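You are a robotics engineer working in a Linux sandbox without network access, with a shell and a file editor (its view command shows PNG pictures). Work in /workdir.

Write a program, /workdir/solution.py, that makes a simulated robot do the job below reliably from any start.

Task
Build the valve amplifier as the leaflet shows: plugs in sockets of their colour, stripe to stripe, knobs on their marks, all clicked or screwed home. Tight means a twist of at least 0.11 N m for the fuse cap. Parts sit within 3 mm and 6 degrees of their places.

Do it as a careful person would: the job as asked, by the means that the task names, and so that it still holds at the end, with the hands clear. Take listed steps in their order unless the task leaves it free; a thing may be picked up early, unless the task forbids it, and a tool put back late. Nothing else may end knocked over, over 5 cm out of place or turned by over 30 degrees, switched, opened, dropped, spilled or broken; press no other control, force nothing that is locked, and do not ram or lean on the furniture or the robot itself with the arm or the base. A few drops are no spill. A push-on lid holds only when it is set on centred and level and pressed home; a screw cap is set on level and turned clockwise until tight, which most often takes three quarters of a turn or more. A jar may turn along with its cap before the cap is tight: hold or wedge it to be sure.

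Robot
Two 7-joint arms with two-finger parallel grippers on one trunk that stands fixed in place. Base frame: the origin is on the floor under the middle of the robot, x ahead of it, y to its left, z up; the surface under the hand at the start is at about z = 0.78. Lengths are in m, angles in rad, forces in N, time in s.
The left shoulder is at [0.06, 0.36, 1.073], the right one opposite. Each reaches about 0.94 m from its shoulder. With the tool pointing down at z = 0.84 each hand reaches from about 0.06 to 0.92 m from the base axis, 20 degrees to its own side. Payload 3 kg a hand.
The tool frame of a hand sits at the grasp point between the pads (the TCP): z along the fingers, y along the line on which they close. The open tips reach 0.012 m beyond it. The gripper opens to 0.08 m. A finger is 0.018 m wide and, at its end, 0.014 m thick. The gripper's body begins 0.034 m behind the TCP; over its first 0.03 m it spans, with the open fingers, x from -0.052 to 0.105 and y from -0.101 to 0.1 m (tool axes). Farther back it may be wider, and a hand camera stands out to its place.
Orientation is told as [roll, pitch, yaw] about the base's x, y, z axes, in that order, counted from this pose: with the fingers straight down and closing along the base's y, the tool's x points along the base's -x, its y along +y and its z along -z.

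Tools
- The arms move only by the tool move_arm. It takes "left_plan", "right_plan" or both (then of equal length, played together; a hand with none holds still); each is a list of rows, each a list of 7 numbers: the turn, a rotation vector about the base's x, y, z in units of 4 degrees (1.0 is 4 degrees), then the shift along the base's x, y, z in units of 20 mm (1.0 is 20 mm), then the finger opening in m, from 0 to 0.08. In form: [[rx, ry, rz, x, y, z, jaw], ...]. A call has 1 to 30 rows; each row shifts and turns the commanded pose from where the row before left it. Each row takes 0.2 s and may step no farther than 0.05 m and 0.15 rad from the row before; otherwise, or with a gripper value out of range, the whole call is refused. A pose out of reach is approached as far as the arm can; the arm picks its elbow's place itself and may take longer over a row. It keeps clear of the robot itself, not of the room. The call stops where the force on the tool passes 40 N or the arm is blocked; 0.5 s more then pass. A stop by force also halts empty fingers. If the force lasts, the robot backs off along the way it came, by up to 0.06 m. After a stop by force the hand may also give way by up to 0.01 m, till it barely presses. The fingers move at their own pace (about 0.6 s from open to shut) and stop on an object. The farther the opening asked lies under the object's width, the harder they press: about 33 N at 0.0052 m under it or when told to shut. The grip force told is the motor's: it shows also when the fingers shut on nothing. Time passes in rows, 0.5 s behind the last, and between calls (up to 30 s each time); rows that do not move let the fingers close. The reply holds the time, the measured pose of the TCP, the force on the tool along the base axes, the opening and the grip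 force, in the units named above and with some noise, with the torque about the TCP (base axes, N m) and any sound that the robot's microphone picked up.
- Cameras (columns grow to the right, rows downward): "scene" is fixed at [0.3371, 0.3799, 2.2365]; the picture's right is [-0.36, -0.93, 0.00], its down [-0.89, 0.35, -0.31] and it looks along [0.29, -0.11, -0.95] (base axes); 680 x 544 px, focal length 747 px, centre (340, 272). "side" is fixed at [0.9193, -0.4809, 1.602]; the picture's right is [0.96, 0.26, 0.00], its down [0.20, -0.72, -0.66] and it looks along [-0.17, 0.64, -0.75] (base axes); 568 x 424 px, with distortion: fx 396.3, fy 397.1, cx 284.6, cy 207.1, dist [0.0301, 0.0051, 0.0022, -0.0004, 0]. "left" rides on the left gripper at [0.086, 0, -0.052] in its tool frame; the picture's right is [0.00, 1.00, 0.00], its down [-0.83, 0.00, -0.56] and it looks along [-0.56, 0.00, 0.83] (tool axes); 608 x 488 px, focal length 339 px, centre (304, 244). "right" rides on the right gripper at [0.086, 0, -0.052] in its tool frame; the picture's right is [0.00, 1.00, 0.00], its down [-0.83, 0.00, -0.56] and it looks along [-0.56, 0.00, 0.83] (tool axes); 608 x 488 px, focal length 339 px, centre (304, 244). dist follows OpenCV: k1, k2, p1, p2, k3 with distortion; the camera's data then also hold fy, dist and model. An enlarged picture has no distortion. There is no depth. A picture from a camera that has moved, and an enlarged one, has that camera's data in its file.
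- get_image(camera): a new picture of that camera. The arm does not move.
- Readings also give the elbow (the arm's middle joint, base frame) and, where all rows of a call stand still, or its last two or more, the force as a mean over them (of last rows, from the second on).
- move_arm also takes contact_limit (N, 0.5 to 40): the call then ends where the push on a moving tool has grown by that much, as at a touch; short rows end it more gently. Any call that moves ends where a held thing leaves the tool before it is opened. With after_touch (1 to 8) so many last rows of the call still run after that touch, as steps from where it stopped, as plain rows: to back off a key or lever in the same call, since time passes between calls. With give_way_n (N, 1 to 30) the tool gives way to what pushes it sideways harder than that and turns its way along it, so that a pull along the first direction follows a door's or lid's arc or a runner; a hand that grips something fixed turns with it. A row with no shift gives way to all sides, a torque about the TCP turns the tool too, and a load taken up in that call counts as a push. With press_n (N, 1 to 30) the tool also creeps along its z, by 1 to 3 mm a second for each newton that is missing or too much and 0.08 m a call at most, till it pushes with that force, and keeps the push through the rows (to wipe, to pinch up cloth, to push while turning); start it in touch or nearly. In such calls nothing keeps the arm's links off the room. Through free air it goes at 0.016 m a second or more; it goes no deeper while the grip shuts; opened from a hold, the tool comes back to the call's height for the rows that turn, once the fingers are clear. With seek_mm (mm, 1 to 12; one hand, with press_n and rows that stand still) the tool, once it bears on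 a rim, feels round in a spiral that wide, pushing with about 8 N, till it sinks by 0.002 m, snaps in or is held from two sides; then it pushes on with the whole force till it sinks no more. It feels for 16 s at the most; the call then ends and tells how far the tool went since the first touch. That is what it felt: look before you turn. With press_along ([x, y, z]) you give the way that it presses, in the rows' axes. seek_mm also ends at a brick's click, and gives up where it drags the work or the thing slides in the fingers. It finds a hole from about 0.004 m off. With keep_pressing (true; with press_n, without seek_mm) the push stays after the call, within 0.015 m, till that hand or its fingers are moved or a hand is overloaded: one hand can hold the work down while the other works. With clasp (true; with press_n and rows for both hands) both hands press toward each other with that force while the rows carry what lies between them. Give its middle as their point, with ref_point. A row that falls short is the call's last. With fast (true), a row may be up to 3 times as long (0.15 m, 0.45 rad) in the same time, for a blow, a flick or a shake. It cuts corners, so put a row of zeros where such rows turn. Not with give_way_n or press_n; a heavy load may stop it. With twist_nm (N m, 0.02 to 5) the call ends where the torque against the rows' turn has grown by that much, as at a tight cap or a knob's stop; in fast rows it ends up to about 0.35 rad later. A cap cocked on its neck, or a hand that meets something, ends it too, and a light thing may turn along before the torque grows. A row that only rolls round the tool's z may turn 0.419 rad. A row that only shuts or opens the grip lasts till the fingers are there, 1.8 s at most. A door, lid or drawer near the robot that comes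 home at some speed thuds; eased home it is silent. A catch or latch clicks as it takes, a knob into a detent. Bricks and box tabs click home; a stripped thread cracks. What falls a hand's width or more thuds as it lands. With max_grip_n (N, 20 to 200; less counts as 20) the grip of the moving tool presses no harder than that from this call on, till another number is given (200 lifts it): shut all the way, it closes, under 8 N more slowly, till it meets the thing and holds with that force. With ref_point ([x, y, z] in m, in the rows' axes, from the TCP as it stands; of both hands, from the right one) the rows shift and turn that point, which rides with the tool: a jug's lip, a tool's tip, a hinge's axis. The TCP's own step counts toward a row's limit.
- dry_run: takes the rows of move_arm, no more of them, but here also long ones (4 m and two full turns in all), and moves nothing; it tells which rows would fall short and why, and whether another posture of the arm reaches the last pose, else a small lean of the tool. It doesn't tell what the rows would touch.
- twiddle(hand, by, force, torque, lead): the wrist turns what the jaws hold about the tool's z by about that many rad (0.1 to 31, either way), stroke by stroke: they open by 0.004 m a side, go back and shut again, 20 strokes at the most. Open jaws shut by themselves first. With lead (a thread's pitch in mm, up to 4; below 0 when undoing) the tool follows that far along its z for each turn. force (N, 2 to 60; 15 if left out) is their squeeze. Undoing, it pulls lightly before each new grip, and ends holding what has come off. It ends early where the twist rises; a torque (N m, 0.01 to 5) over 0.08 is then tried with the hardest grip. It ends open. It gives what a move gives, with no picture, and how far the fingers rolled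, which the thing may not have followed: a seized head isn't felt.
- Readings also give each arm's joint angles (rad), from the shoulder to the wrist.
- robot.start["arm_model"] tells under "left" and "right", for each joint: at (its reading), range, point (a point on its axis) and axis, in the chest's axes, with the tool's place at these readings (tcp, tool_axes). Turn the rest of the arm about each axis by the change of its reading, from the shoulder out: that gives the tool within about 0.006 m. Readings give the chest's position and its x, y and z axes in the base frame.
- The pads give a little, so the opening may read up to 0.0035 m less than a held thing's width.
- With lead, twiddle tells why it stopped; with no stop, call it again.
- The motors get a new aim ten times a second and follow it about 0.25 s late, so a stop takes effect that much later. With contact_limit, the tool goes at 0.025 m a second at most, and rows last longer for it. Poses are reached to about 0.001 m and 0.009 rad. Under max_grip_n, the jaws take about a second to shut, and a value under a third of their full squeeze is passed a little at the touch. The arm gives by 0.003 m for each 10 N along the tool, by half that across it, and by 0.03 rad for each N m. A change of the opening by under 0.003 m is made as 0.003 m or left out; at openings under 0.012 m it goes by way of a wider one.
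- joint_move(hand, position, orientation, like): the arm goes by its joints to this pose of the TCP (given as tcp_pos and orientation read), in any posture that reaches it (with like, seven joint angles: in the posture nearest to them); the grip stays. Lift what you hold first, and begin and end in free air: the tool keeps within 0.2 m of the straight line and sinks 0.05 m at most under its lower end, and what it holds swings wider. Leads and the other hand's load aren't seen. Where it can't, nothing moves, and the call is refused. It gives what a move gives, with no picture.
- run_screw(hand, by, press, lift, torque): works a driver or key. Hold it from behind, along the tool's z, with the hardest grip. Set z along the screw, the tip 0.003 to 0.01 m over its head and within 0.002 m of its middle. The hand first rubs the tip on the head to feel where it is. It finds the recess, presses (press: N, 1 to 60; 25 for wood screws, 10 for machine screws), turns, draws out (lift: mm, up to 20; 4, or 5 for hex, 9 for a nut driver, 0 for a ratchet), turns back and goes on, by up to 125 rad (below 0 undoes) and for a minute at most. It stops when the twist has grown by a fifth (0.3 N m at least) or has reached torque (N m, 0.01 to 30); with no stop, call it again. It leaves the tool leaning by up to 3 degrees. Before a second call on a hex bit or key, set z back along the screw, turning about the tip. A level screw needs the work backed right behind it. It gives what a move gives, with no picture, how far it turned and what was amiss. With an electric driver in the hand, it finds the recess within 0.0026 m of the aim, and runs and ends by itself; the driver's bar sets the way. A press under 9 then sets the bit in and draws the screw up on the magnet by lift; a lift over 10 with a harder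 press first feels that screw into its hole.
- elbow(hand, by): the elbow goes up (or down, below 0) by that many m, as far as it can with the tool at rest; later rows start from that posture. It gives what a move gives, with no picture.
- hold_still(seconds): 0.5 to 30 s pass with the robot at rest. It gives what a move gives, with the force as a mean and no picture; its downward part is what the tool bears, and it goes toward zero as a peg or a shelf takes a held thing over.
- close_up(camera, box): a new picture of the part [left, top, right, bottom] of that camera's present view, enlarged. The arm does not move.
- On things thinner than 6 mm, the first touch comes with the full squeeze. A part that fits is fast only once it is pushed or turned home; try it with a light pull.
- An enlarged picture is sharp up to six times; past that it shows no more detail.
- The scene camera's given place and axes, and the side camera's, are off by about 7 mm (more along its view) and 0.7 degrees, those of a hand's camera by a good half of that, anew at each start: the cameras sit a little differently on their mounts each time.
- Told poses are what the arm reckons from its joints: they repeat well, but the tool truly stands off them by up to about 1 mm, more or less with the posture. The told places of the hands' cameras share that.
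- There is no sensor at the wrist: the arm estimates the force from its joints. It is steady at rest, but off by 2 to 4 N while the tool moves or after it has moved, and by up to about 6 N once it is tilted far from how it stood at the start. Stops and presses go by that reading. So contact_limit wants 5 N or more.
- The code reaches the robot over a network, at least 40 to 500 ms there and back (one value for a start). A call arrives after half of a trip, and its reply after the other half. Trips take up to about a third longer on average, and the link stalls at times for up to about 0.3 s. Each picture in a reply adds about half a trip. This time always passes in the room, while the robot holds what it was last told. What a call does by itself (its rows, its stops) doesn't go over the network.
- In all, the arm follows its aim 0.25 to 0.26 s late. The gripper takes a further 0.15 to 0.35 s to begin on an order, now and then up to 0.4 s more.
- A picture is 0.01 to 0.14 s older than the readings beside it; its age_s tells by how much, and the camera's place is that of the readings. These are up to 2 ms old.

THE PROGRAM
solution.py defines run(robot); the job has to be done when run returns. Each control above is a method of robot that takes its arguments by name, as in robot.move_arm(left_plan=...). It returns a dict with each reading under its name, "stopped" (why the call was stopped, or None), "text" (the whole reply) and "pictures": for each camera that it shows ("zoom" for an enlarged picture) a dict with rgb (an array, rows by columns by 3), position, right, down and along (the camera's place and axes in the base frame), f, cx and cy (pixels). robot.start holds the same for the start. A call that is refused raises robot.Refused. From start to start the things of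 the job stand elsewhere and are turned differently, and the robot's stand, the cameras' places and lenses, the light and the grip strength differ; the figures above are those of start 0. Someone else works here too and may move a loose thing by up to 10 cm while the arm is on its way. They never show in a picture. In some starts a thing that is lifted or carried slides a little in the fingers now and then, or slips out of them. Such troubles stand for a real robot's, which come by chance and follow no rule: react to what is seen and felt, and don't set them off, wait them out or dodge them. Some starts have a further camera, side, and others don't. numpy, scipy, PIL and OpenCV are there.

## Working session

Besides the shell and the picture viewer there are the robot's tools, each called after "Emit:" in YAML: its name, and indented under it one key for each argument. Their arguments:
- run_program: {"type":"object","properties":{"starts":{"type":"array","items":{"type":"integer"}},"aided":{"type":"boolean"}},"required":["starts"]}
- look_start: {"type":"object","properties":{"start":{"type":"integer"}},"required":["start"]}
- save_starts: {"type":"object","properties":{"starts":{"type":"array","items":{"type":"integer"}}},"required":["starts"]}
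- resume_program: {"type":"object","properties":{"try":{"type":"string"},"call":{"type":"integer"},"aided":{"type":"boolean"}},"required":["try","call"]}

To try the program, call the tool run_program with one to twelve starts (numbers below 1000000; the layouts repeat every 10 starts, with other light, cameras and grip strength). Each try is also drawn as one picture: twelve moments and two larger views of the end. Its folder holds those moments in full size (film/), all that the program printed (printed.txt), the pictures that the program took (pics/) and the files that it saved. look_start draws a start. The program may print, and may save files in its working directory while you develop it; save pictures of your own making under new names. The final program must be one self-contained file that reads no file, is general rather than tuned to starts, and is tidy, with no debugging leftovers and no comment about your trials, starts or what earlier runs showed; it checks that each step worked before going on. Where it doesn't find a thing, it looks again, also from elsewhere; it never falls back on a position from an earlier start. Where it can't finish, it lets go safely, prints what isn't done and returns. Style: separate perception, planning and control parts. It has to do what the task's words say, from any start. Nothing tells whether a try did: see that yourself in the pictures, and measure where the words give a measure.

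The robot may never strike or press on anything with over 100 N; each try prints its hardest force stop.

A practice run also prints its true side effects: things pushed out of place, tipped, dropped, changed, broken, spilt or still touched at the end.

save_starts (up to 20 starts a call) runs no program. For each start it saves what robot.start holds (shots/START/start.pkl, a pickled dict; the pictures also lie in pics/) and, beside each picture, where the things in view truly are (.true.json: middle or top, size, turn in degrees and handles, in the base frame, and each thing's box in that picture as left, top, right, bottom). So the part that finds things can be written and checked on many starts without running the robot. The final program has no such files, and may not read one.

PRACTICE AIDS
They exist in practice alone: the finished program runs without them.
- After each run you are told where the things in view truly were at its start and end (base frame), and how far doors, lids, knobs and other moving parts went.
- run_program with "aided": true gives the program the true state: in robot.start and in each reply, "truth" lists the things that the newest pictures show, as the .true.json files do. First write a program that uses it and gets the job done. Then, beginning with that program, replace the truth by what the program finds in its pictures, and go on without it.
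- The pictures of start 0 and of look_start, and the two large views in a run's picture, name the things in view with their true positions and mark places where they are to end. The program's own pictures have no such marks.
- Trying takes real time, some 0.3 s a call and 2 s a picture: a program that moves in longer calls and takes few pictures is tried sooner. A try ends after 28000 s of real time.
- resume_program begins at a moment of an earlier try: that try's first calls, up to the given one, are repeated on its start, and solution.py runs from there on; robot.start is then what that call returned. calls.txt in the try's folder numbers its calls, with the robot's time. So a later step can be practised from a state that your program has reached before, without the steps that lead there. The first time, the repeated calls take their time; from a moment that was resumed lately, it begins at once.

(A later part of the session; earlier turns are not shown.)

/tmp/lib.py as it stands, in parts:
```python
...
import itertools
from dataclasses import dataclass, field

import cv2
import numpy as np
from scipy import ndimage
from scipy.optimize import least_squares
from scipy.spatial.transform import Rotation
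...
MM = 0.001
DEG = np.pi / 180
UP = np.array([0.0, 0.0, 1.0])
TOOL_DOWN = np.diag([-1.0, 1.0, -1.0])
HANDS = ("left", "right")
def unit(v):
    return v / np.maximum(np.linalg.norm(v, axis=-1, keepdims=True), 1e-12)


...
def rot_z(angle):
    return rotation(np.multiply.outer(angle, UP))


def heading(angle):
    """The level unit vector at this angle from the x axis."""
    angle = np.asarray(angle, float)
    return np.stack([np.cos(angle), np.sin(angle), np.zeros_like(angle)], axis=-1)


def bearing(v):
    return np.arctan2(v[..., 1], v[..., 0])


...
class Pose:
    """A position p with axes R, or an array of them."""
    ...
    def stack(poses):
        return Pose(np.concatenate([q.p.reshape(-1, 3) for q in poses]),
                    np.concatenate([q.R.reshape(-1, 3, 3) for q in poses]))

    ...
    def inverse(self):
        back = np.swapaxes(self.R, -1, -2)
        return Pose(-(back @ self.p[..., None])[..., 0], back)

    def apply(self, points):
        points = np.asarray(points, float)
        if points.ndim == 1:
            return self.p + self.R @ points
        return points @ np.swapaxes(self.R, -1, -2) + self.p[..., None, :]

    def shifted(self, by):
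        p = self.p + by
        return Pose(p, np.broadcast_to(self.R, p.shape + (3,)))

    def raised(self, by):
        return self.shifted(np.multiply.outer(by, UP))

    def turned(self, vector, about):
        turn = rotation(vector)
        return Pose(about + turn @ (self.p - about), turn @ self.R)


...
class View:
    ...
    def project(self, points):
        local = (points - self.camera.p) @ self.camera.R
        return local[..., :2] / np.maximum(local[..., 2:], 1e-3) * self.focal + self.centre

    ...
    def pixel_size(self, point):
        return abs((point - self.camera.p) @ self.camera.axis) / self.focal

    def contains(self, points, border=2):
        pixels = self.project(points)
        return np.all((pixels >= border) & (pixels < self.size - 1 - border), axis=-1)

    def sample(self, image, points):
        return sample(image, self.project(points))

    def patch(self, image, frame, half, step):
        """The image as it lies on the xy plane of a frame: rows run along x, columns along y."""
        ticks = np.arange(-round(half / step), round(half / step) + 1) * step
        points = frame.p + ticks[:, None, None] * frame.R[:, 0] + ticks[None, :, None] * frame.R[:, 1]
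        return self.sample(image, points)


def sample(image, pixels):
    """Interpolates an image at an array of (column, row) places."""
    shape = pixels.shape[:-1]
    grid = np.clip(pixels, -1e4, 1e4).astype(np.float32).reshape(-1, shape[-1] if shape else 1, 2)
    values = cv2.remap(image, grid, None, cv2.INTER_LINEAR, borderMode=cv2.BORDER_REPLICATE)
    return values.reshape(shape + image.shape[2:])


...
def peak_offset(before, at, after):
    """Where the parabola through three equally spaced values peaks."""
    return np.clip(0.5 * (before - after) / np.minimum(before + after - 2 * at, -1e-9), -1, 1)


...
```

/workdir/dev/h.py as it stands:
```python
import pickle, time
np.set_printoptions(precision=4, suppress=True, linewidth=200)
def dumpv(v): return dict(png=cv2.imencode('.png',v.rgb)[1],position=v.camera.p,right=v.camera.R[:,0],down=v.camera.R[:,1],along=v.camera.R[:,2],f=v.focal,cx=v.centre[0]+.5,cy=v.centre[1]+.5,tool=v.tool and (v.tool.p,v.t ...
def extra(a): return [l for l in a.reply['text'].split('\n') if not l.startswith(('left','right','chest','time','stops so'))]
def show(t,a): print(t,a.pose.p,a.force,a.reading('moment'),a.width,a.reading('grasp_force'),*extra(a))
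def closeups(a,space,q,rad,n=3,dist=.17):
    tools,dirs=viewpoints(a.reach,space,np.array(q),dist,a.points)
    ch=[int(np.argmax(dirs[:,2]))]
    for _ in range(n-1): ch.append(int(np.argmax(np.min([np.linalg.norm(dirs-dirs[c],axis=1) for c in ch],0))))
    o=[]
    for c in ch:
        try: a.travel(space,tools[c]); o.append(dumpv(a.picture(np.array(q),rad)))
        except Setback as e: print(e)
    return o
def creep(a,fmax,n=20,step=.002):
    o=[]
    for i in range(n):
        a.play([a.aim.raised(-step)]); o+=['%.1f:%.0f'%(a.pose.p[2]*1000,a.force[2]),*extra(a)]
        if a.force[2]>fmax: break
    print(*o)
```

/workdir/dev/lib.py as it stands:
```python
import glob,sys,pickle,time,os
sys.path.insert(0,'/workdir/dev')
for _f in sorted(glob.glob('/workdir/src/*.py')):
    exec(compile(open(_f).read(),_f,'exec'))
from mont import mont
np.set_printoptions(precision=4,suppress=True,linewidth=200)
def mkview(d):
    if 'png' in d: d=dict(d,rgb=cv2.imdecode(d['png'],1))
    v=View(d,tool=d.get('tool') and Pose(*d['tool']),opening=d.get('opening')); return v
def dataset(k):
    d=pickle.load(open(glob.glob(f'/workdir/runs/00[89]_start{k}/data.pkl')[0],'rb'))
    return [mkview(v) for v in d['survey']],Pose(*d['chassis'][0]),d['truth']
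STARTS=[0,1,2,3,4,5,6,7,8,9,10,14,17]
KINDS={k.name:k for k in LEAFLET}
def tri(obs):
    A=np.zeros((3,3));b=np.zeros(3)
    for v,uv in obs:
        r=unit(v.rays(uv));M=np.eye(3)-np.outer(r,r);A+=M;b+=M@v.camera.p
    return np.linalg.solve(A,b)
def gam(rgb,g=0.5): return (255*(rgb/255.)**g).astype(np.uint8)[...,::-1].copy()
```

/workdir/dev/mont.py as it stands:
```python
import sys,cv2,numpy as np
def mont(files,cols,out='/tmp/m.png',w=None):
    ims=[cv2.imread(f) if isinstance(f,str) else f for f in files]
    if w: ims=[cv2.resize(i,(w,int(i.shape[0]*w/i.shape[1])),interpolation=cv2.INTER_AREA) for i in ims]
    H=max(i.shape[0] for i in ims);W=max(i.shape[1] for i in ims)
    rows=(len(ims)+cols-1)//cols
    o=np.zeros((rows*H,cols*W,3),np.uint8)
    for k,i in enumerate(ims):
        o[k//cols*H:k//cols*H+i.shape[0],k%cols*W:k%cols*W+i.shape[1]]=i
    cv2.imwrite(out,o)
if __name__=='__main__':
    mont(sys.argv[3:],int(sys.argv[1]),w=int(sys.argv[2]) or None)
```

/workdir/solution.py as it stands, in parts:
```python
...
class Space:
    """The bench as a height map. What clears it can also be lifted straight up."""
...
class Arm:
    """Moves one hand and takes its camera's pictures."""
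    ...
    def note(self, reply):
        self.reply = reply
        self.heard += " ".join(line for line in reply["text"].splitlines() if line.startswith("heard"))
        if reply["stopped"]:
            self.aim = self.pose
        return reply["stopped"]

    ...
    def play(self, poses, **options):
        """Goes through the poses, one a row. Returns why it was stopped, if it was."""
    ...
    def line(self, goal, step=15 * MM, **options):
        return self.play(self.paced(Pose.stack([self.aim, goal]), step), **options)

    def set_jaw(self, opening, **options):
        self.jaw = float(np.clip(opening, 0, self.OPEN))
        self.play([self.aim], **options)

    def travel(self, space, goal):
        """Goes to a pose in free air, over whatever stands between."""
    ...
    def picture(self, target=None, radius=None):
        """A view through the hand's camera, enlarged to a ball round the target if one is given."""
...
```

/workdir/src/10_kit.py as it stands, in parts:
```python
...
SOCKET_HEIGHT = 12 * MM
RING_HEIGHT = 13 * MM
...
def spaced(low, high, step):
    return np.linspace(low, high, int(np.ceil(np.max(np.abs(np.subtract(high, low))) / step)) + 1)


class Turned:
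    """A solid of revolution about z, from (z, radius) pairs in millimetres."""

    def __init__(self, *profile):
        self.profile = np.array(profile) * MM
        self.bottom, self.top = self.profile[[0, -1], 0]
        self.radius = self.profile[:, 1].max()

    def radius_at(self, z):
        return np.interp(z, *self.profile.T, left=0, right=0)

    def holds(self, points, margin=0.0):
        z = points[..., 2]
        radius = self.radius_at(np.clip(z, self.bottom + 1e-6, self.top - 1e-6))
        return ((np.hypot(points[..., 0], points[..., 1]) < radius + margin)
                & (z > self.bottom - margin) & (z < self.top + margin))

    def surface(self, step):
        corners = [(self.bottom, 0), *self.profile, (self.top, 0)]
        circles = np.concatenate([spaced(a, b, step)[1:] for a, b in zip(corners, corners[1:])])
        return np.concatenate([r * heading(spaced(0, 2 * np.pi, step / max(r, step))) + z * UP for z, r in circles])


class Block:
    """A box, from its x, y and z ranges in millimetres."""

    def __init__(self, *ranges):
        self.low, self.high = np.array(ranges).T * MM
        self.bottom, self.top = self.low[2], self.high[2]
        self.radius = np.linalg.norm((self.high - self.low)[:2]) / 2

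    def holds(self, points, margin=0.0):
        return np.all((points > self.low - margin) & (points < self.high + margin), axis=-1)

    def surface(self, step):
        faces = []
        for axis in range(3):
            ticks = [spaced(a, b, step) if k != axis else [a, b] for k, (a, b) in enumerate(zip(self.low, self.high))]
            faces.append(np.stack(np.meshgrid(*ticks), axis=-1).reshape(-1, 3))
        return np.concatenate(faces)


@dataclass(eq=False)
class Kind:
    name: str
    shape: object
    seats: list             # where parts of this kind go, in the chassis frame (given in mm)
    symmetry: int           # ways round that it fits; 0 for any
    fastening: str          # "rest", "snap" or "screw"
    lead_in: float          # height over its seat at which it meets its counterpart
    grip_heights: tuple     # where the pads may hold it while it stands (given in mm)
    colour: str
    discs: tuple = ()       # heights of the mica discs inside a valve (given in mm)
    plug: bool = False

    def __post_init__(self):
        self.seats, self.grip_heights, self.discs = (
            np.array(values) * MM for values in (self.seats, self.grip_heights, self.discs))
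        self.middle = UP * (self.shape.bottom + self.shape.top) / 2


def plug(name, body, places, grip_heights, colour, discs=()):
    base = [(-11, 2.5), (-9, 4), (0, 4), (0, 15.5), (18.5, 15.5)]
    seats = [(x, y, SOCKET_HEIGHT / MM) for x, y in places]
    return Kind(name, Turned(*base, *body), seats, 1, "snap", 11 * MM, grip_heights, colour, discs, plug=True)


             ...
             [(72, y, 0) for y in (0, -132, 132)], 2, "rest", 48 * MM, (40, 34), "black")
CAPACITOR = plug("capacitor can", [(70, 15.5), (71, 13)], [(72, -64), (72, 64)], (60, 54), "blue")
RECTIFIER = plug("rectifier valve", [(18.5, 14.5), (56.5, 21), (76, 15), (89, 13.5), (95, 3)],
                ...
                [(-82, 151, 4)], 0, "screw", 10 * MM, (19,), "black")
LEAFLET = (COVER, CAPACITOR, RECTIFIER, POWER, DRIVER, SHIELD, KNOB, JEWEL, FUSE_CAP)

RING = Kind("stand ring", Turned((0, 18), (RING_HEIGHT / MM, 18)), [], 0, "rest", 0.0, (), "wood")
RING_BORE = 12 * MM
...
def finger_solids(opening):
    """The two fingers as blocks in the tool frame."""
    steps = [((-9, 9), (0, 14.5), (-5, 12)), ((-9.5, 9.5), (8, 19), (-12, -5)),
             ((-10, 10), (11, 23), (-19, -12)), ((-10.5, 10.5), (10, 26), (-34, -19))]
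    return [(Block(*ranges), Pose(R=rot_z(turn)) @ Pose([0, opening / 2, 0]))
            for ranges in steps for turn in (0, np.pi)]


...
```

View /tmp/m.png

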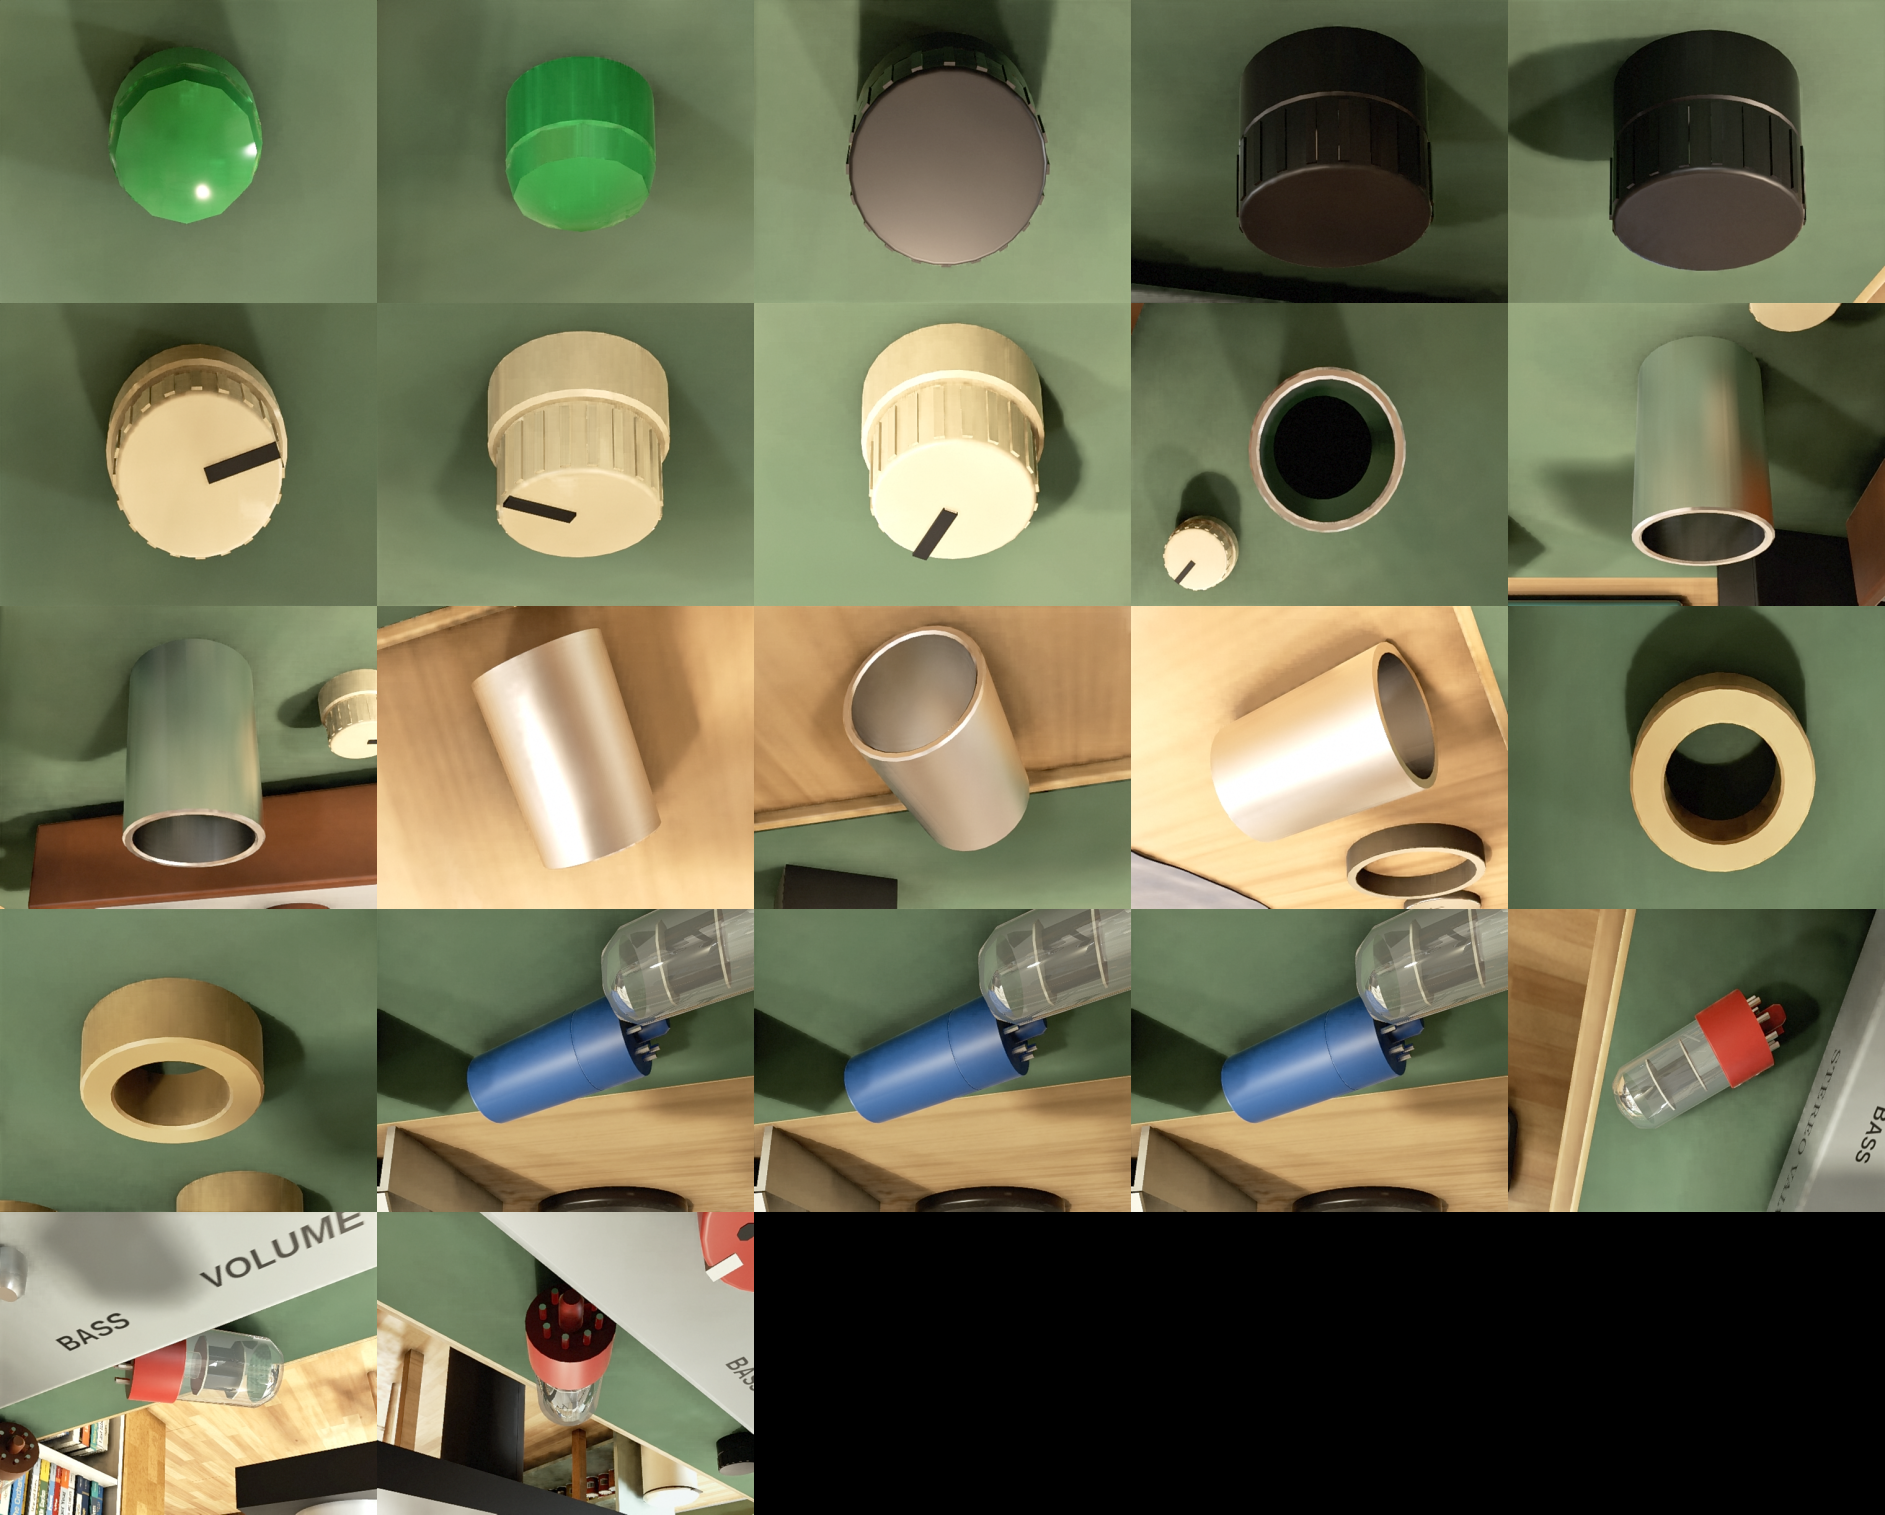

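```bash
cd /workdir && python3 - <<'EOF'
import re
s=open('src/10_kit.py').read()
s=s.replace('''    """A solid of revolution about z, from (z, radius) pairs in millimetres."""

    def __init__(self, *profile):
        self.profile = np.array(profile) * MM
''','''    """A solid of revolution about z, from (z, radius) pairs in millimetres; its rims show as edges."""

    def __init__(self, *profile, rims=()):
        self.profile, self.rims = np.array(profile) * MM, np.array(rims) * MM
''')
s=s.replace('''for z, r in circles])

''','''for z, r in circles])

    def outline(self, eye, step):
        """Points on the edges that are seen from the eye, and the edges' directions."""
        points, tangents = [], []
        for (z0, r0), (z1, r1) in zip(self.profile, self.profile[1:]):
            if z1 - z0 < step:
                continue
            slope, heights = (r1 - r0) / (z1 - z0), inner_ticks(0, z1 - z0, step)[:, None]
            cosine = (r0 + slope * (eye[2] - z0)) / max(np.hypot(*eye[:2]), 1e-6)
            for side in (-1, 1) if abs(cosine) < 0.95 else ():
                outward = heading(bearing(eye) + side * np.arccos(cosine))
                points.append(r0 * outward + z0 * UP + heights * (slope * outward + UP))
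                tangents.append(np.ones_like(heights) * unit(slope * outward + UP))
        for z, r in self.rims:
            outward = heading(inner_ticks(0, 2 * np.pi, step / r))
            skin = self.radius_at(np.array([z - 1e-5, z + 1e-5])).min()
            outward = outward[exposed(self, max(r, skin) * outward + z * UP, eye)]
            points.append(r * outward + z * UP)
            tangents.append(np.cross(UP, outward))
        return np.concatenate(points), np.concatenate(tangents)

''',1)
s=s.replace('''        return np.concatenate(faces)
''','''        return np.concatenate(faces)

    def outline(self, eye, step):
        """Points on the edges that are seen from the eye, and the edges' directions."""
        points, tangents = [], []
        for axis in range(3):
            ticks = [inner_ticks(a, b, step) if k == axis else [a, b] for k, (a, b) in enumerate(zip(self.low, self.high))]
            points.append(np.stack(np.meshgrid(*ticks), axis=-1).reshape(-1, 3))
            tangents.append(np.tile(np.eye(3)[axis], (len(points[-1]), 1)))
        points, tangents = np.concatenate(points), np.concatenate(tangents)
        seen = exposed(self, points, eye)
        return points[seen], tangents[seen]
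''')
s=s.replace('''class Turned:''','''def inner_ticks(low, high, step):
    ticks = spaced(low, high, step)
    return (ticks[1:] + ticks[:-1]) / 2


def exposed(shape, points, eye):
    """Which points on a shape's skin it does not hide from the eye."""
    along = np.array([1, 2, 4, 7, 11, 16, 23, 32, 45])[:, None, None] * MM
    return ~shape.holds(points + along * unit(eye - points), -0.2 * MM).any(axis=0)


class Turned:''',1)
s=s.replace('''def plug(name, body, places, grip_heights, colour, discs=()):''','''def plug(name, body, rims, places, grip_heights, colour):''')
s=s.replace('''Kind(name, Turned(*base, *body), seats, 1, "snap", 11 * MM, grip_heights, colour, discs, plug=True)''','''Kind(name, shape, seats, 1, "snap", 11 * MM, grip_heights, colour, plug=True)''')
s=s.replace('''    seats = [(x, y, SOCKET_HEIGHT / MM)''','''    shape = Turned(*base, *body, rims=[*base[-2:], *rims])
    seats = [(x, y, SOCKET_HEIGHT / MM)''')
s=s.replace('''    discs: tuple = ()       # heights of the mica discs inside a valve (given in mm)
''','')
s=s.replace('''        self.seats, self.grip_heights, self.discs = (
            np.array(values) * MM for values in (self.seats, self.grip_heights, self.discs))
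''','''        self.seats, self.grip_heights = np.array(self.seats) * MM, np.array(self.grip_heights) * MM
''')
a=s.index('CAPACITOR = plug'); b=s.index('LEAFLET =')
s=s[:a]+'''CAPACITOR = plug("capacitor can", [(70, 15.5), (71, 13)], [(70, 15.5), (71, 13)],
                 [(72, -64), (72, 64)], (60, 54), "blue")
RECTIFIER = plug("rectifier valve", [(18.5, 14.5), (56.5, 21), (76, 15), (89, 13.5), (95, 3)], [(28.3, 13), (75, 13)],
                 [(0, 0)], (83,), "black")
POWER = plug("power valve", [(18.5, 14.5), (85, 14.5), (92.5, 9.5), (95, 3)], [(28.3, 13), (75, 13)],
             [(0, y) for y in (-135, -72, 72, 135)], (78, 72), "brown")
DRIVER = plug("driver valve", [(18.5, 14), (53.5, 14), (60, 10), (63, 3)], [(28, 12.5), (43, 12.5)],
              [(-68, -98), (-68, 98)], (47, 42), "red")
SHIELD = Kind("valve shield", Turned((0, 18.7), (56, 18.7), rims=[(z, r) for z in (0, 56) for r in (16.3, 18.7)]),
              [(-68, -98, 0), (-68, 98, 0)], 0, "rest", 76 * MM, (47,), "metal")
KNOB = Kind("control knob", Turned((0, 12), (9, 12), (9, 10.5), (19, 10.5), rims=[(0, 12), (9, 12), (19, 10)]),
            [(-74, y, 1) for y in (0, -45, 45)], 1, "snap", 8 * MM, (15, 17), "cream")
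JEWEL = Kind("pilot jewel", Turned((0, 10), (10, 10), (15, 8.5), (17, 4), rims=[(0, 10), (10, 10), (15, 8.5)]),
             [(-82, -151, 3)], 0, "snap", 10 * MM, (11, 13), "green")
FUSE_CAP = Kind("fuse cap", Turned((0, 12.5), (21, 12.5), rims=[(0, 12.5), (10, 12.5), (21, 12)]),
                [(-82, 151, 4)], 0, "screw", 10 * MM, (19,), "black")
'''+s[b:]
s=s.replace('''Turned((0, 18), (RING_HEIGHT / MM, 18))''','''Turned((0, 18), (13, 18), rims=[(0, 18), (13, 18), (13, 12)])''')
open('src/10_kit.py','w').write(s)

s=open('src/00_head.py').read()
s=s.replace('from dataclasses import dataclass, field\n','from dataclasses import dataclass, field\nfrom functools import cached_property\n')
open('src/00_head.py','w').write(s)
s=open('src/20_view.py').read()
s=s.replace('''    def patch(self''','''    @cached_property
    def tones(self):
        """Logarithmic brightness and two hues, weighted so that shadows count for little."""
        mix = np.array([[0.33, 0.33, 0.33], [1.5, -1.5, 0.0], [-0.6, -0.6, 1.2]], np.float32)
        return np.log(cv2.GaussianBlur(self.rgb.astype(np.float32), (0, 0), 0.7) + 14) @ mix.T

    def covered(self, solids, margin):
        """A mask of the pixels that these convex solids cover."""
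        mask = np.zeros(self.rgb.shape[:2], np.uint8)
        for shape, pose in solids:
            points = pose.apply(shape.hull)
            points = points[(points - self.camera.p) @ self.camera.axis > 0.02]
            if len(points) > 2:
                hull = cv2.convexHull(np.rint(self.project(points)).astype(np.int32))
                cv2.fillConvexPoly(mask, hull, 1)
                cv2.polylines(mask, [hull], True, 1, 1 + int(2 * margin / self.pixel_size(points.mean(axis=0))))
        return mask

    @cached_property
    def fingers(self):
        solids = [] if self.tool is None else finger_solids(self.opening)
        return self.covered([(shape, self.tool @ pose) for shape, pose in solids], 2 * MM)

    def shows(self, points):
        return self.contains(points, 4) & (self.sample(self.fingers, points) == 0)

    def patch(self''')
s=s.replace('''    shape = pixels.shape[:-1]
''','''    shape = pixels.shape[:-1]
    if pixels.size == 0:
        return np.zeros(shape + image.shape[2:], image.dtype)
''')
open('src/20_view.py','w').write(s)
s=open('src/10_kit.py').read()
s=s.replace('''        self.radius = self.profile[:, 1].max()
''','''        self.radius = self.profile[:, 1].max()
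        self.hull = np.concatenate([r * heading(np.arange(16) * np.pi / 8) + z * UP for z, r in self.profile])
''')
s=s.replace('''[:2]) / 2
''','''[:2]) / 2
        self.hull = self.surface(60 * MM)
''',1)
open('src/10_kit.py','w').write(s)
EOF
sed -i 's/tool=v.tool and (v.tool.p,v.tool.R)/tool=None if v.tool is None else (v.tool.p,v.tool.R)/' dev/h.py
cat > src/24_fit.py <<'EOF'
# ---- Fitting a part's outline to the edges in some views -----------------------------

VIEW_ERROR = 0.5 * MM       # how far one view may be off against the others


@dataclass
class Edges:
    """Points of an outline and, across each, the offsets and strengths of the nearest edges."""
    points: np.ndarray
    normals: np.ndarray
    weights: np.ndarray
    offsets: np.ndarray
    strengths: np.ndarray


def find_edges(view, shape, pose, reach, visible=None):
    eye, pixel = view.camera.p, view.pixel_size(pose.p)
    points, tangents = shape.outline(pose.inverse().apply(eye), np.clip(shape.radius / 5, 2 * MM, 4 * MM))
    points, tangents = pose.apply(points), tangents @ pose.R.T
    seen = view.shows(points) & (visible(eye, points) if visible else True)
    points, tangents = points[seen], tangents[seen]
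    rays = unit(points - eye)
    across = np.cross(rays, tangents)
    normals, step = unit(across), max(0.15 * MM, 0.6 * pixel)
    ticks = np.arange(-round(reach / step) - 4, round(reach / step) + 5) * step
    beside = np.linspace(-1, 1, 5)[:, None, None] * max(1 * MM, 1.8 * pixel) * np.cross(normals, rays)
    profiles = view.sample(view.tones, (points + beside)[:, :, None] + ticks[:, None] * normals[:, None]).mean(axis=0)
    contrast = np.linalg.norm(ndimage.gaussian_filter1d(profiles, 1.2, axis=1, order=1), axis=2)
    before, at, after = contrast[:, :-2], contrast[:, 1:-1], contrast[:, 2:]
    faint = 0.012 + 1.5 * (np.quantile(contrast, 0.3) if contrast.size else 0)
    strengths = (at > before) * (at >= after) * np.maximum(at - faint / 2, 0) / (at + faint / 2)
    best = np.argsort(-strengths, axis=1)[:, :4]
    offsets = np.take_along_axis(ticks[1:-1] + step * peak_offset(before, at, after), best, axis=1)
    return Edges(points, normals, np.linalg.norm(across, axis=1), offsets, np.take_along_axis(strengths, best, axis=1))


def snap_to_edges(slopes, edges, starts, pull, widths):
    """Moves each start to where the outline lies on the most edges, and returns the best one.

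    The unknowns are in units of their expected errors and drawn toward pull; slopes tells how
    far each one moves each point across the outline. Also returns each point's support.
    """
    slopes, offsets, strengths, x = (a.astype(np.float32) for a in (slopes, edges.offsets, edges.strengths, starts))
    for width in widths:
        kernel = strengths * np.exp(-0.5 * np.minimum(((offsets - (x @ slopes.T)[..., None]) / width) ** 2, 30))
        support, targets = kernel.max(axis=2), offsets[np.arange(len(offsets)), kernel.argmax(axis=2)]
        weighted = slopes.T * (0.5 * support * edges.weights / width ** 2)[:, None]
        x = np.linalg.solve(weighted @ slopes + np.eye(len(pull)), weighted @ targets[..., None] + pull[:, None])[..., 0]
        x = x.astype(np.float32)
    best = np.argmax(support @ edges.weights - ((x - pull) ** 2).sum(axis=1))
    return x[best].astype(float), support[best]


def fit_outline(kind, pose, views, spread, visible=None):
    """The pose near this one at which the part fits the views best, and the share of its outline found.

    The columns of spread are the expected errors, each a shift and a turn about the part's middle.
    """
    random, count = np.random.default_rng(0), spread.shape[1]
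    arm = (kind.shape.top - kind.shape.bottom) / 2
    doubt = max(np.linalg.norm(spread[:3], axis=0).max(), arm * np.linalg.norm(spread[3:], axis=0).max(), 1 * MM)
    fine = max(0.25 * MM, 0.55 * np.median([view.pixel_size(pose.p) for view in views]))
    moved, score = np.zeros(count), 0.0
    for reach, tries in ((2.5 * doubt, 60), (2.5 * MM, 10), (2 * MM, 1)):
        found = [find_edges(view, kind.shape, pose, reach, visible) for view in views]
        edges = Edges(*(np.concatenate(column) for column in zip(*(vars(some).values() for some in found))))
        if len(edges.points) < 12:
            return pose, 0.0
        middle = pose.apply(kind.middle)
        slopes = np.hstack([edges.normals, np.cross(edges.points - middle, edges.normals)]) @ spread
        slips = block_diag(*[some.normals @ view.camera.R[:, :2] for some, view in zip(found, views)])
        pull = np.concatenate([-moved, np.zeros(slips.shape[1])])
        starts = random.normal(size=(tries, len(pull))) * np.linspace(0, 0.5 * reach / doubt, tries)[:, None]
        widths = np.geomspace(max(reach / 5, 2 * fine), fine, 5).repeat(2)
        x, support = snap_to_edges(np.hstack([slopes, VIEW_ERROR * slips]), edges, starts, pull, widths.tolist())
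        change = spread @ x[:count]
        pose, moved = pose.turned(change[3:], middle).shifted(change[:3]), moved + x[:count]
        score = support @ edges.weights / (edges.weights.sum() + 5)
    return pose, score


def freedom(level, vertical, lean, turn):
    return np.diag([level, level, vertical, lean, lean, turn])


EOF
sed -i 's/^from scipy.optimize/from scipy.linalg import block_diag\nfrom scipy.optimize/' src/00_head.py
cat >> dev/lib.py <<'EOF'
def draw(v,items,g=.6,crop=None,size=300):
    im=gam(v.rgb,g); off=np.zeros(2); k=1
    if crop is not None:
        c=v.project(crop[0]); r=crop[1]/v.pixel_size(crop[0]); k=size/2/r; off=c-r
        im=cv2.warpAffine(im,np.array([[k,0,-k*off[0]],[0,k,-k*off[1]]]),(size,size),flags=cv2.INTER_CUBIC)
    for kind,pose,*col in items:
        p,_=kind.shape.outline(pose.inverse().apply(v.camera.p),2*MM)
        p=pose.apply(p); sh=v.shows(p)
        for q in ((v.project(p)-off)*k)[sh]: cv2.circle(im,(int(q[0]*16),int(q[1]*16)),14,col[0] if col else (255,0,255),-1,cv2.LINE_AA,4)
    return im
def label(im,t): cv2.putText(im,t,(3,14),0,.45,(0,0,0),3); cv2.putText(im,t,(3,14),0,.45,(0,255,255),1); return im
EOF
python3 -c "
import sys; sys.path.insert(0,'dev')
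from lib import *
d=pickle.load(open('runs/010_start9/close.pkl','rb'))
ims=[]
for n,k,p in (('jewel',JEWEL,[.6106,-.094,.788]),('fuse',FUSE_CAP,[.5796,.1885,.788]),('knob',KNOB,[.658,-.012,.788]),('shield',SHIELD,[.753,.044,.788]),('ring',RING,[.6025,.609,.788])):
    V=[mkview(v) for v in d[n]]
    t=time.time(); pose,s=fit_outline(k,Pose(p),V,freedom(3*MM,3*MM,.1,.1)); print(n,pose.p,pose.lean/DEG,s,time.time()-t)
    ims+=[draw(v,[(k,pose)],crop=(pose.apply(k.middle),k.shape.radius+k.shape.top*.3),size=440) for v in V[:2]]
mont(ims,4)
"
```

```text
jewel [ 0.6109 -0.0921  0.7877] 2.054523037724323 0.6001179305162633 0.05709552764892578
fuse [0.58   0.1893 0.7867] 0.3062984212552575 0.6108186653793625 0.06608438491821289
knob [ 0.6579 -0.0126  0.7883] 2.5705220193419818 0.6546130269259501 0.07634973526000977
shield [0.7529 0.0433 0.788 ] 0.5003374121136893 0.47619097806200816 0.07491517066955566
ring [0.6023 0.6044 0.7883] 0.17459419343564772 0.7218266060832046 0.044463396072387695
```

View /tmp/m.png

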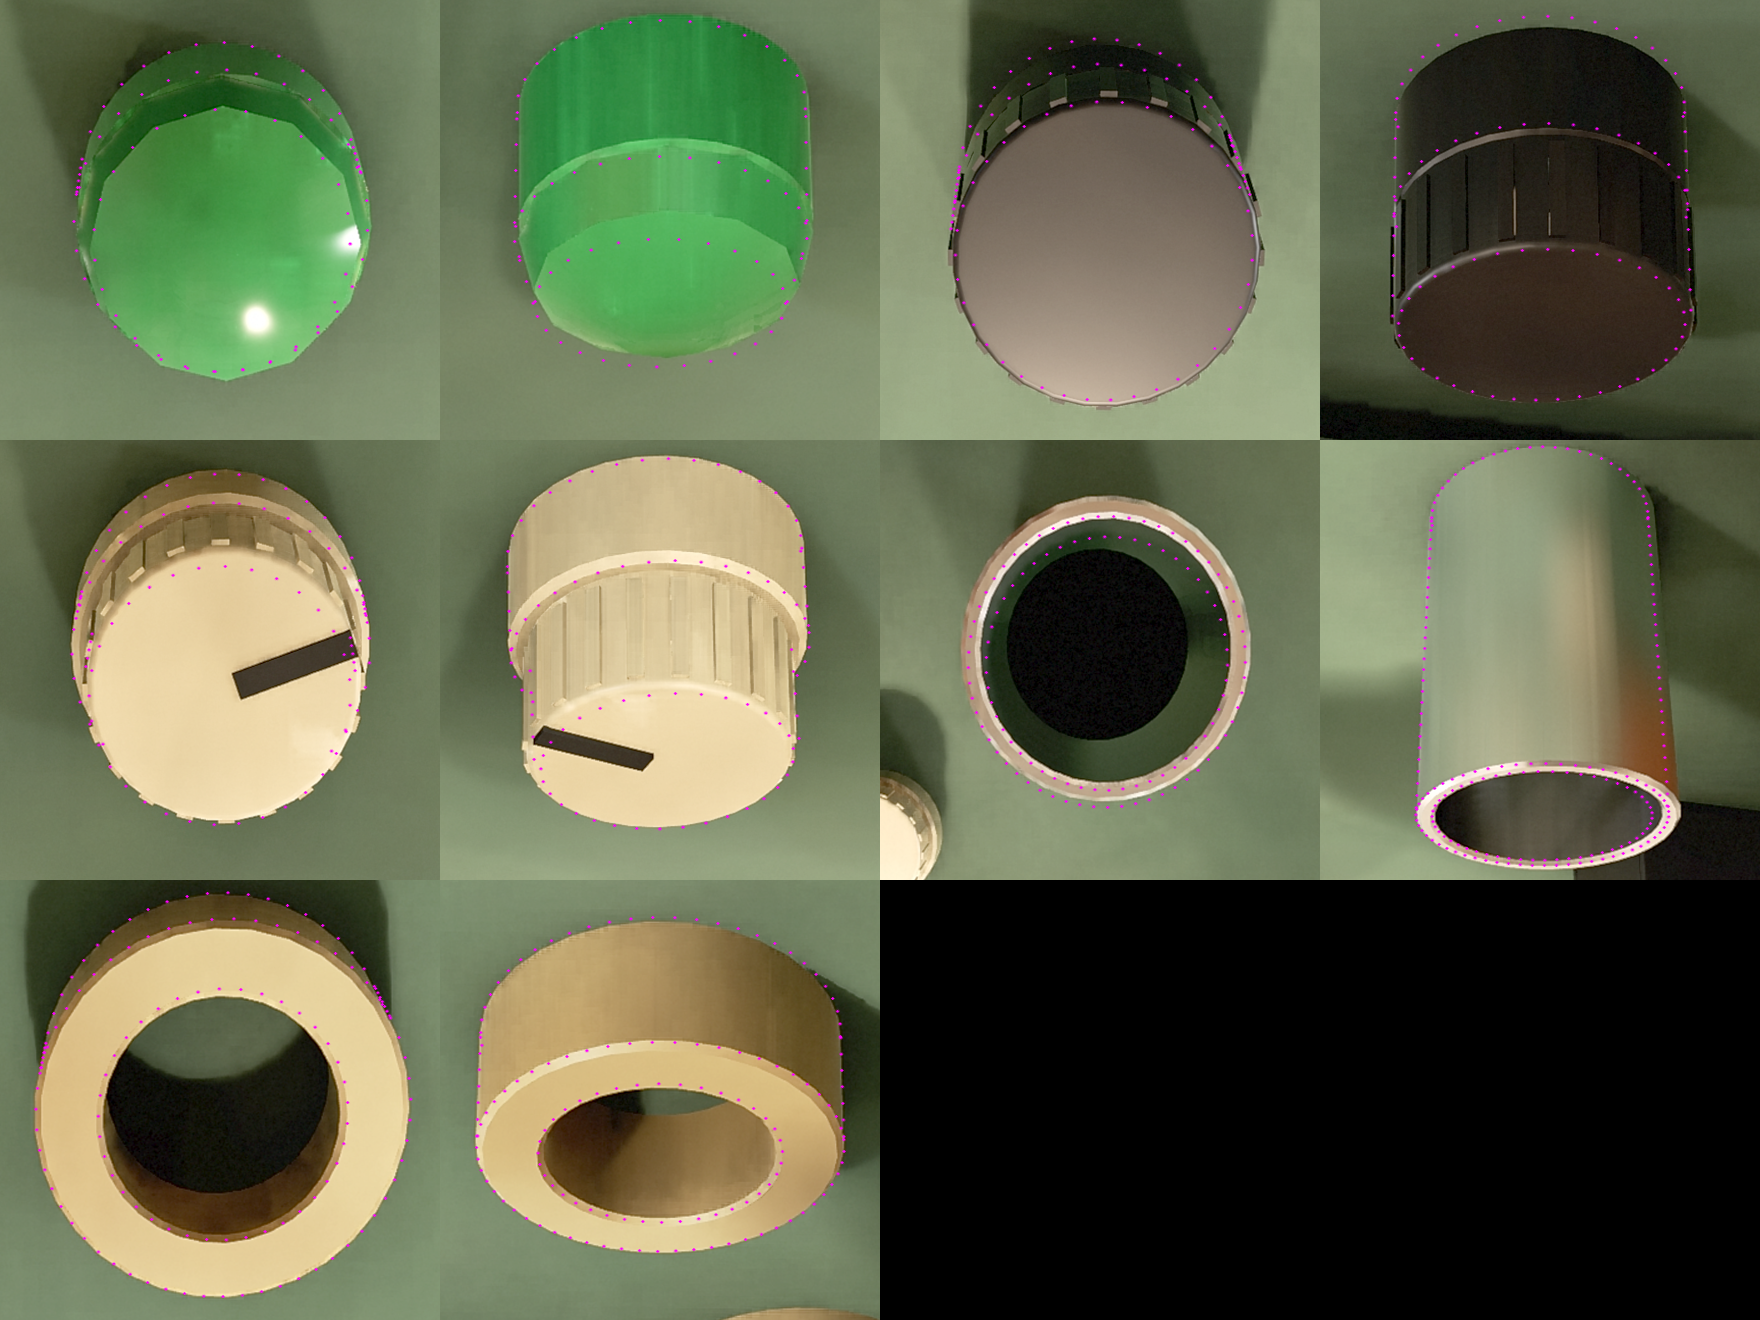

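```bash
cd /workdir && python3 - <<'EOF'
s=open('src/10_kit.py').read()
s=s.replace('Turned((0, 18.7), (56, 18.7), rims=[(z, r) for z in (0, 56) for r in (16.3, 18.7)])','Turned((0, 19), (56, 19), rims=[(z, r) for z in (0, 56) for r in (16.5, 19)])')
s=s.replace('Turned((0, 12), (9, 12), (9, 10.5), (19, 10.5), rims=[(0, 12), (9, 12), (19, 10)])','Turned((0, 12.2), (9, 12.2), (9, 11.2), (19, 11.2), rims=[(0, 12.2), (8.5, 12.2), (18.7, 10.8)])')
s=s.replace('Turned((0, 10), (10, 10), (15, 8.5), (17, 4), rims=[(0, 10), (10, 10), (15, 8.5)])','Turned((0, 10.3), (9, 10.3), (13, 9.3), (15.5, 4), rims=[(0, 10.3), (8.7, 10.2), (13, 9.2)])')
s=s.replace('Turned((0, 12.5), (21, 12.5), rims=[(0, 12.5), (10, 12.5), (21, 12)])','Turned((0, 12.7), (20, 12.7), rims=[(0, 12.7), (8.7, 12.6), (19.7, 12.4)])')
s=s.replace('(13, 18), (13, 12)]','(12.7, 18), (12.7, 11.7)]')
open('src/10_kit.py','w').write(s)
EOF
python3 -c "
import sys; sys.path.insert(0,'dev')
from lib import *
d=pickle.load(open('runs/010_start9/close.pkl','rb'))
ims=[]
for n,k,p in (('jewel',JEWEL,[.6106,-.094,.788]),('fuse',FUSE_CAP,[.5796,.1885,.788]),('knob',KNOB,[.658,-.012,.788]),('shield',SHIELD,[.753,.044,.788]),('ring',RING,[.6025,.609,.788])):
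    V=[mkview(v) for v in d[n]]
    t=time.time(); pose,s=fit_outline(k,Pose(p),V,freedom(3*MM,3*MM,.1,.1)); print(n,pose.p,pose.lean/DEG,s,time.time()-t)
    for v in V:
        q,s=fit_outline(k,Pose([*pose.p[:2],.788]),[v],freedom(2*MM,.01*MM,.001,.1)); print('   ',q.p,s)
    ims+=[draw(v,[(k,pose)],crop=(pose.apply(k.middle),k.shape.radius+k.shape.top*.3),size=330) for v in V[:3]]
mont(ims,5)
"
cat > dev/e6.py <<'EOF'
def run(robot):
    L,R=[Arm(robot,h) for h in HANDS]
    L.mount_error=np.array([-3.4,4,-.6,-.6,.2,-4.5])*MM; R.mount_error=np.array([-3.9,-.2,.5,-.4,-4.7,1.9])*MM
    ch=Pose([.7345,.2892,.8345]); space=Space(ch,[],0.085)
    out={}
    for a in (L,R): a.travel(space,a.home)
    def pick(a,g,w):
        a.jaw=w; a.travel(space,g.raised(.12)); a.line(g.raised(.02)); a.line(g,.005); a.set_jaw(0); show('grip',a); a.line(g.raised(.12))
    def truth(n): print([(t['centre'],t['yaw'],t['tilt']) for t in robot.get_image(camera='scene')['truth'] if t['name'].startswith(n)])
    # jewel
    pick(R,Pose([.611,-.0922,.788+.013],TOOL_DOWN),.04)
    out['hj']=[dumpv(R.picture(R.pose.p-[0,0,.005],.025))]
    g=Pose(ch.apply([-.082,-.151,.013]),TOOL_DOWN); R.travel(space,g.raised(.1)); R.line(g.raised(.018)); creep(R,28); out['hj']+=[dumpv(R.picture(R.pose.p-[0,0,.005],.025))]
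    R.line(R.pose); R.set_jaw(.04); R.line(g.raised(.12))
    out['sj']=closeups(R,space,ch.apply([-.082,-.151,.01]),.025)
    R.travel(space,R.home)
    # fuse
    T=TOOL_DOWN
    pick(L,Pose([.5795,.189,.788+.019],T),.045)
    out['hf']=[dumpv(L.picture(L.pose.p-[0,0,.008],.025))]
    g=Pose(ch.apply([-.0825,.151,.019]),rot_z(.5)@TOOL_DOWN); L.travel(space,g.raised(.1)); L.line(g.raised(.018)); creep(L,6,step=.001); out['hf']+=[dumpv(L.picture(L.pose.p-[0,0,.008],.025))]
    pickle.dump(out,open('close.pkl','wb'))
    for i in range(12):
        L.play([L.aim.turned([0,0,-.12],L.aim.p),L.aim.turned([0,0,-.24],L.aim.p)]); show(i,L)
    for i in range(2):
        L.note(robot.twiddle(hand='left',by=8,force=25,torque=0.15,lead=1.5)); show('tw',L); L.aim=L.pose; L.jaw=L.width
    L.set_jaw(.045); L.line(L.pose.raised(.1))
    out['sf']=closeups(L,space,ch.apply([-.082,.151,.01]),.025)
    pickle.dump(out,open('close.pkl','wb'))
    L.travel(space,L.home)
EOF
cat src/*.py dev/h.py dev/e6.py > solution.py
```

```text
jewel [ 0.6104 -0.0925  0.7878] 4.60259537270089 0.5775838557699492 0.051816701889038086
    [ 0.6104 -0.0926  0.788 ] 0.5957233044945288
    [ 0.611  -0.0914  0.788 ] 0.5348412257021093
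fuse [0.5799 0.189  0.7878] 1.1427388309387232 0.6799187619571366 0.06734132766723633
    [0.5797 0.1888 0.788 ] 0.6117520533555739
    [0.5805 0.1896 0.788 ] 0.6182030343341919
    [0.5798 0.1895 0.788 ] 0.626774075731346
knob [ 0.658  -0.0125  0.7871] 0.8739227947648668 0.7040406281898304 0.08463835716247559
    [ 0.6575 -0.0125  0.788 ] 0.6309279919883579
    [ 0.658  -0.0114  0.788 ] 0.7132989091659351
    [ 0.6586 -0.013   0.788 ] 0.6693442060294184
shield [0.7534 0.044  0.788 ] 0.1636481831384932 0.511355734490653 0.08326578140258789
    [0.7543 0.0442 0.788 ] 0.545563350849272
    [0.7531 0.0433 0.788 ] 0.48681517929820234
    [0.7532 0.0436 0.788 ] 0.4816024895092741
ring [0.6023 0.6044 0.7885] 0.1363213934010013 0.7219080391059338 0.05093884468078613
    [0.6021 0.6044 0.788 ] 0.6956489239644826
    [0.6027 0.6042 0.788 ] 0.6942080163893444
```

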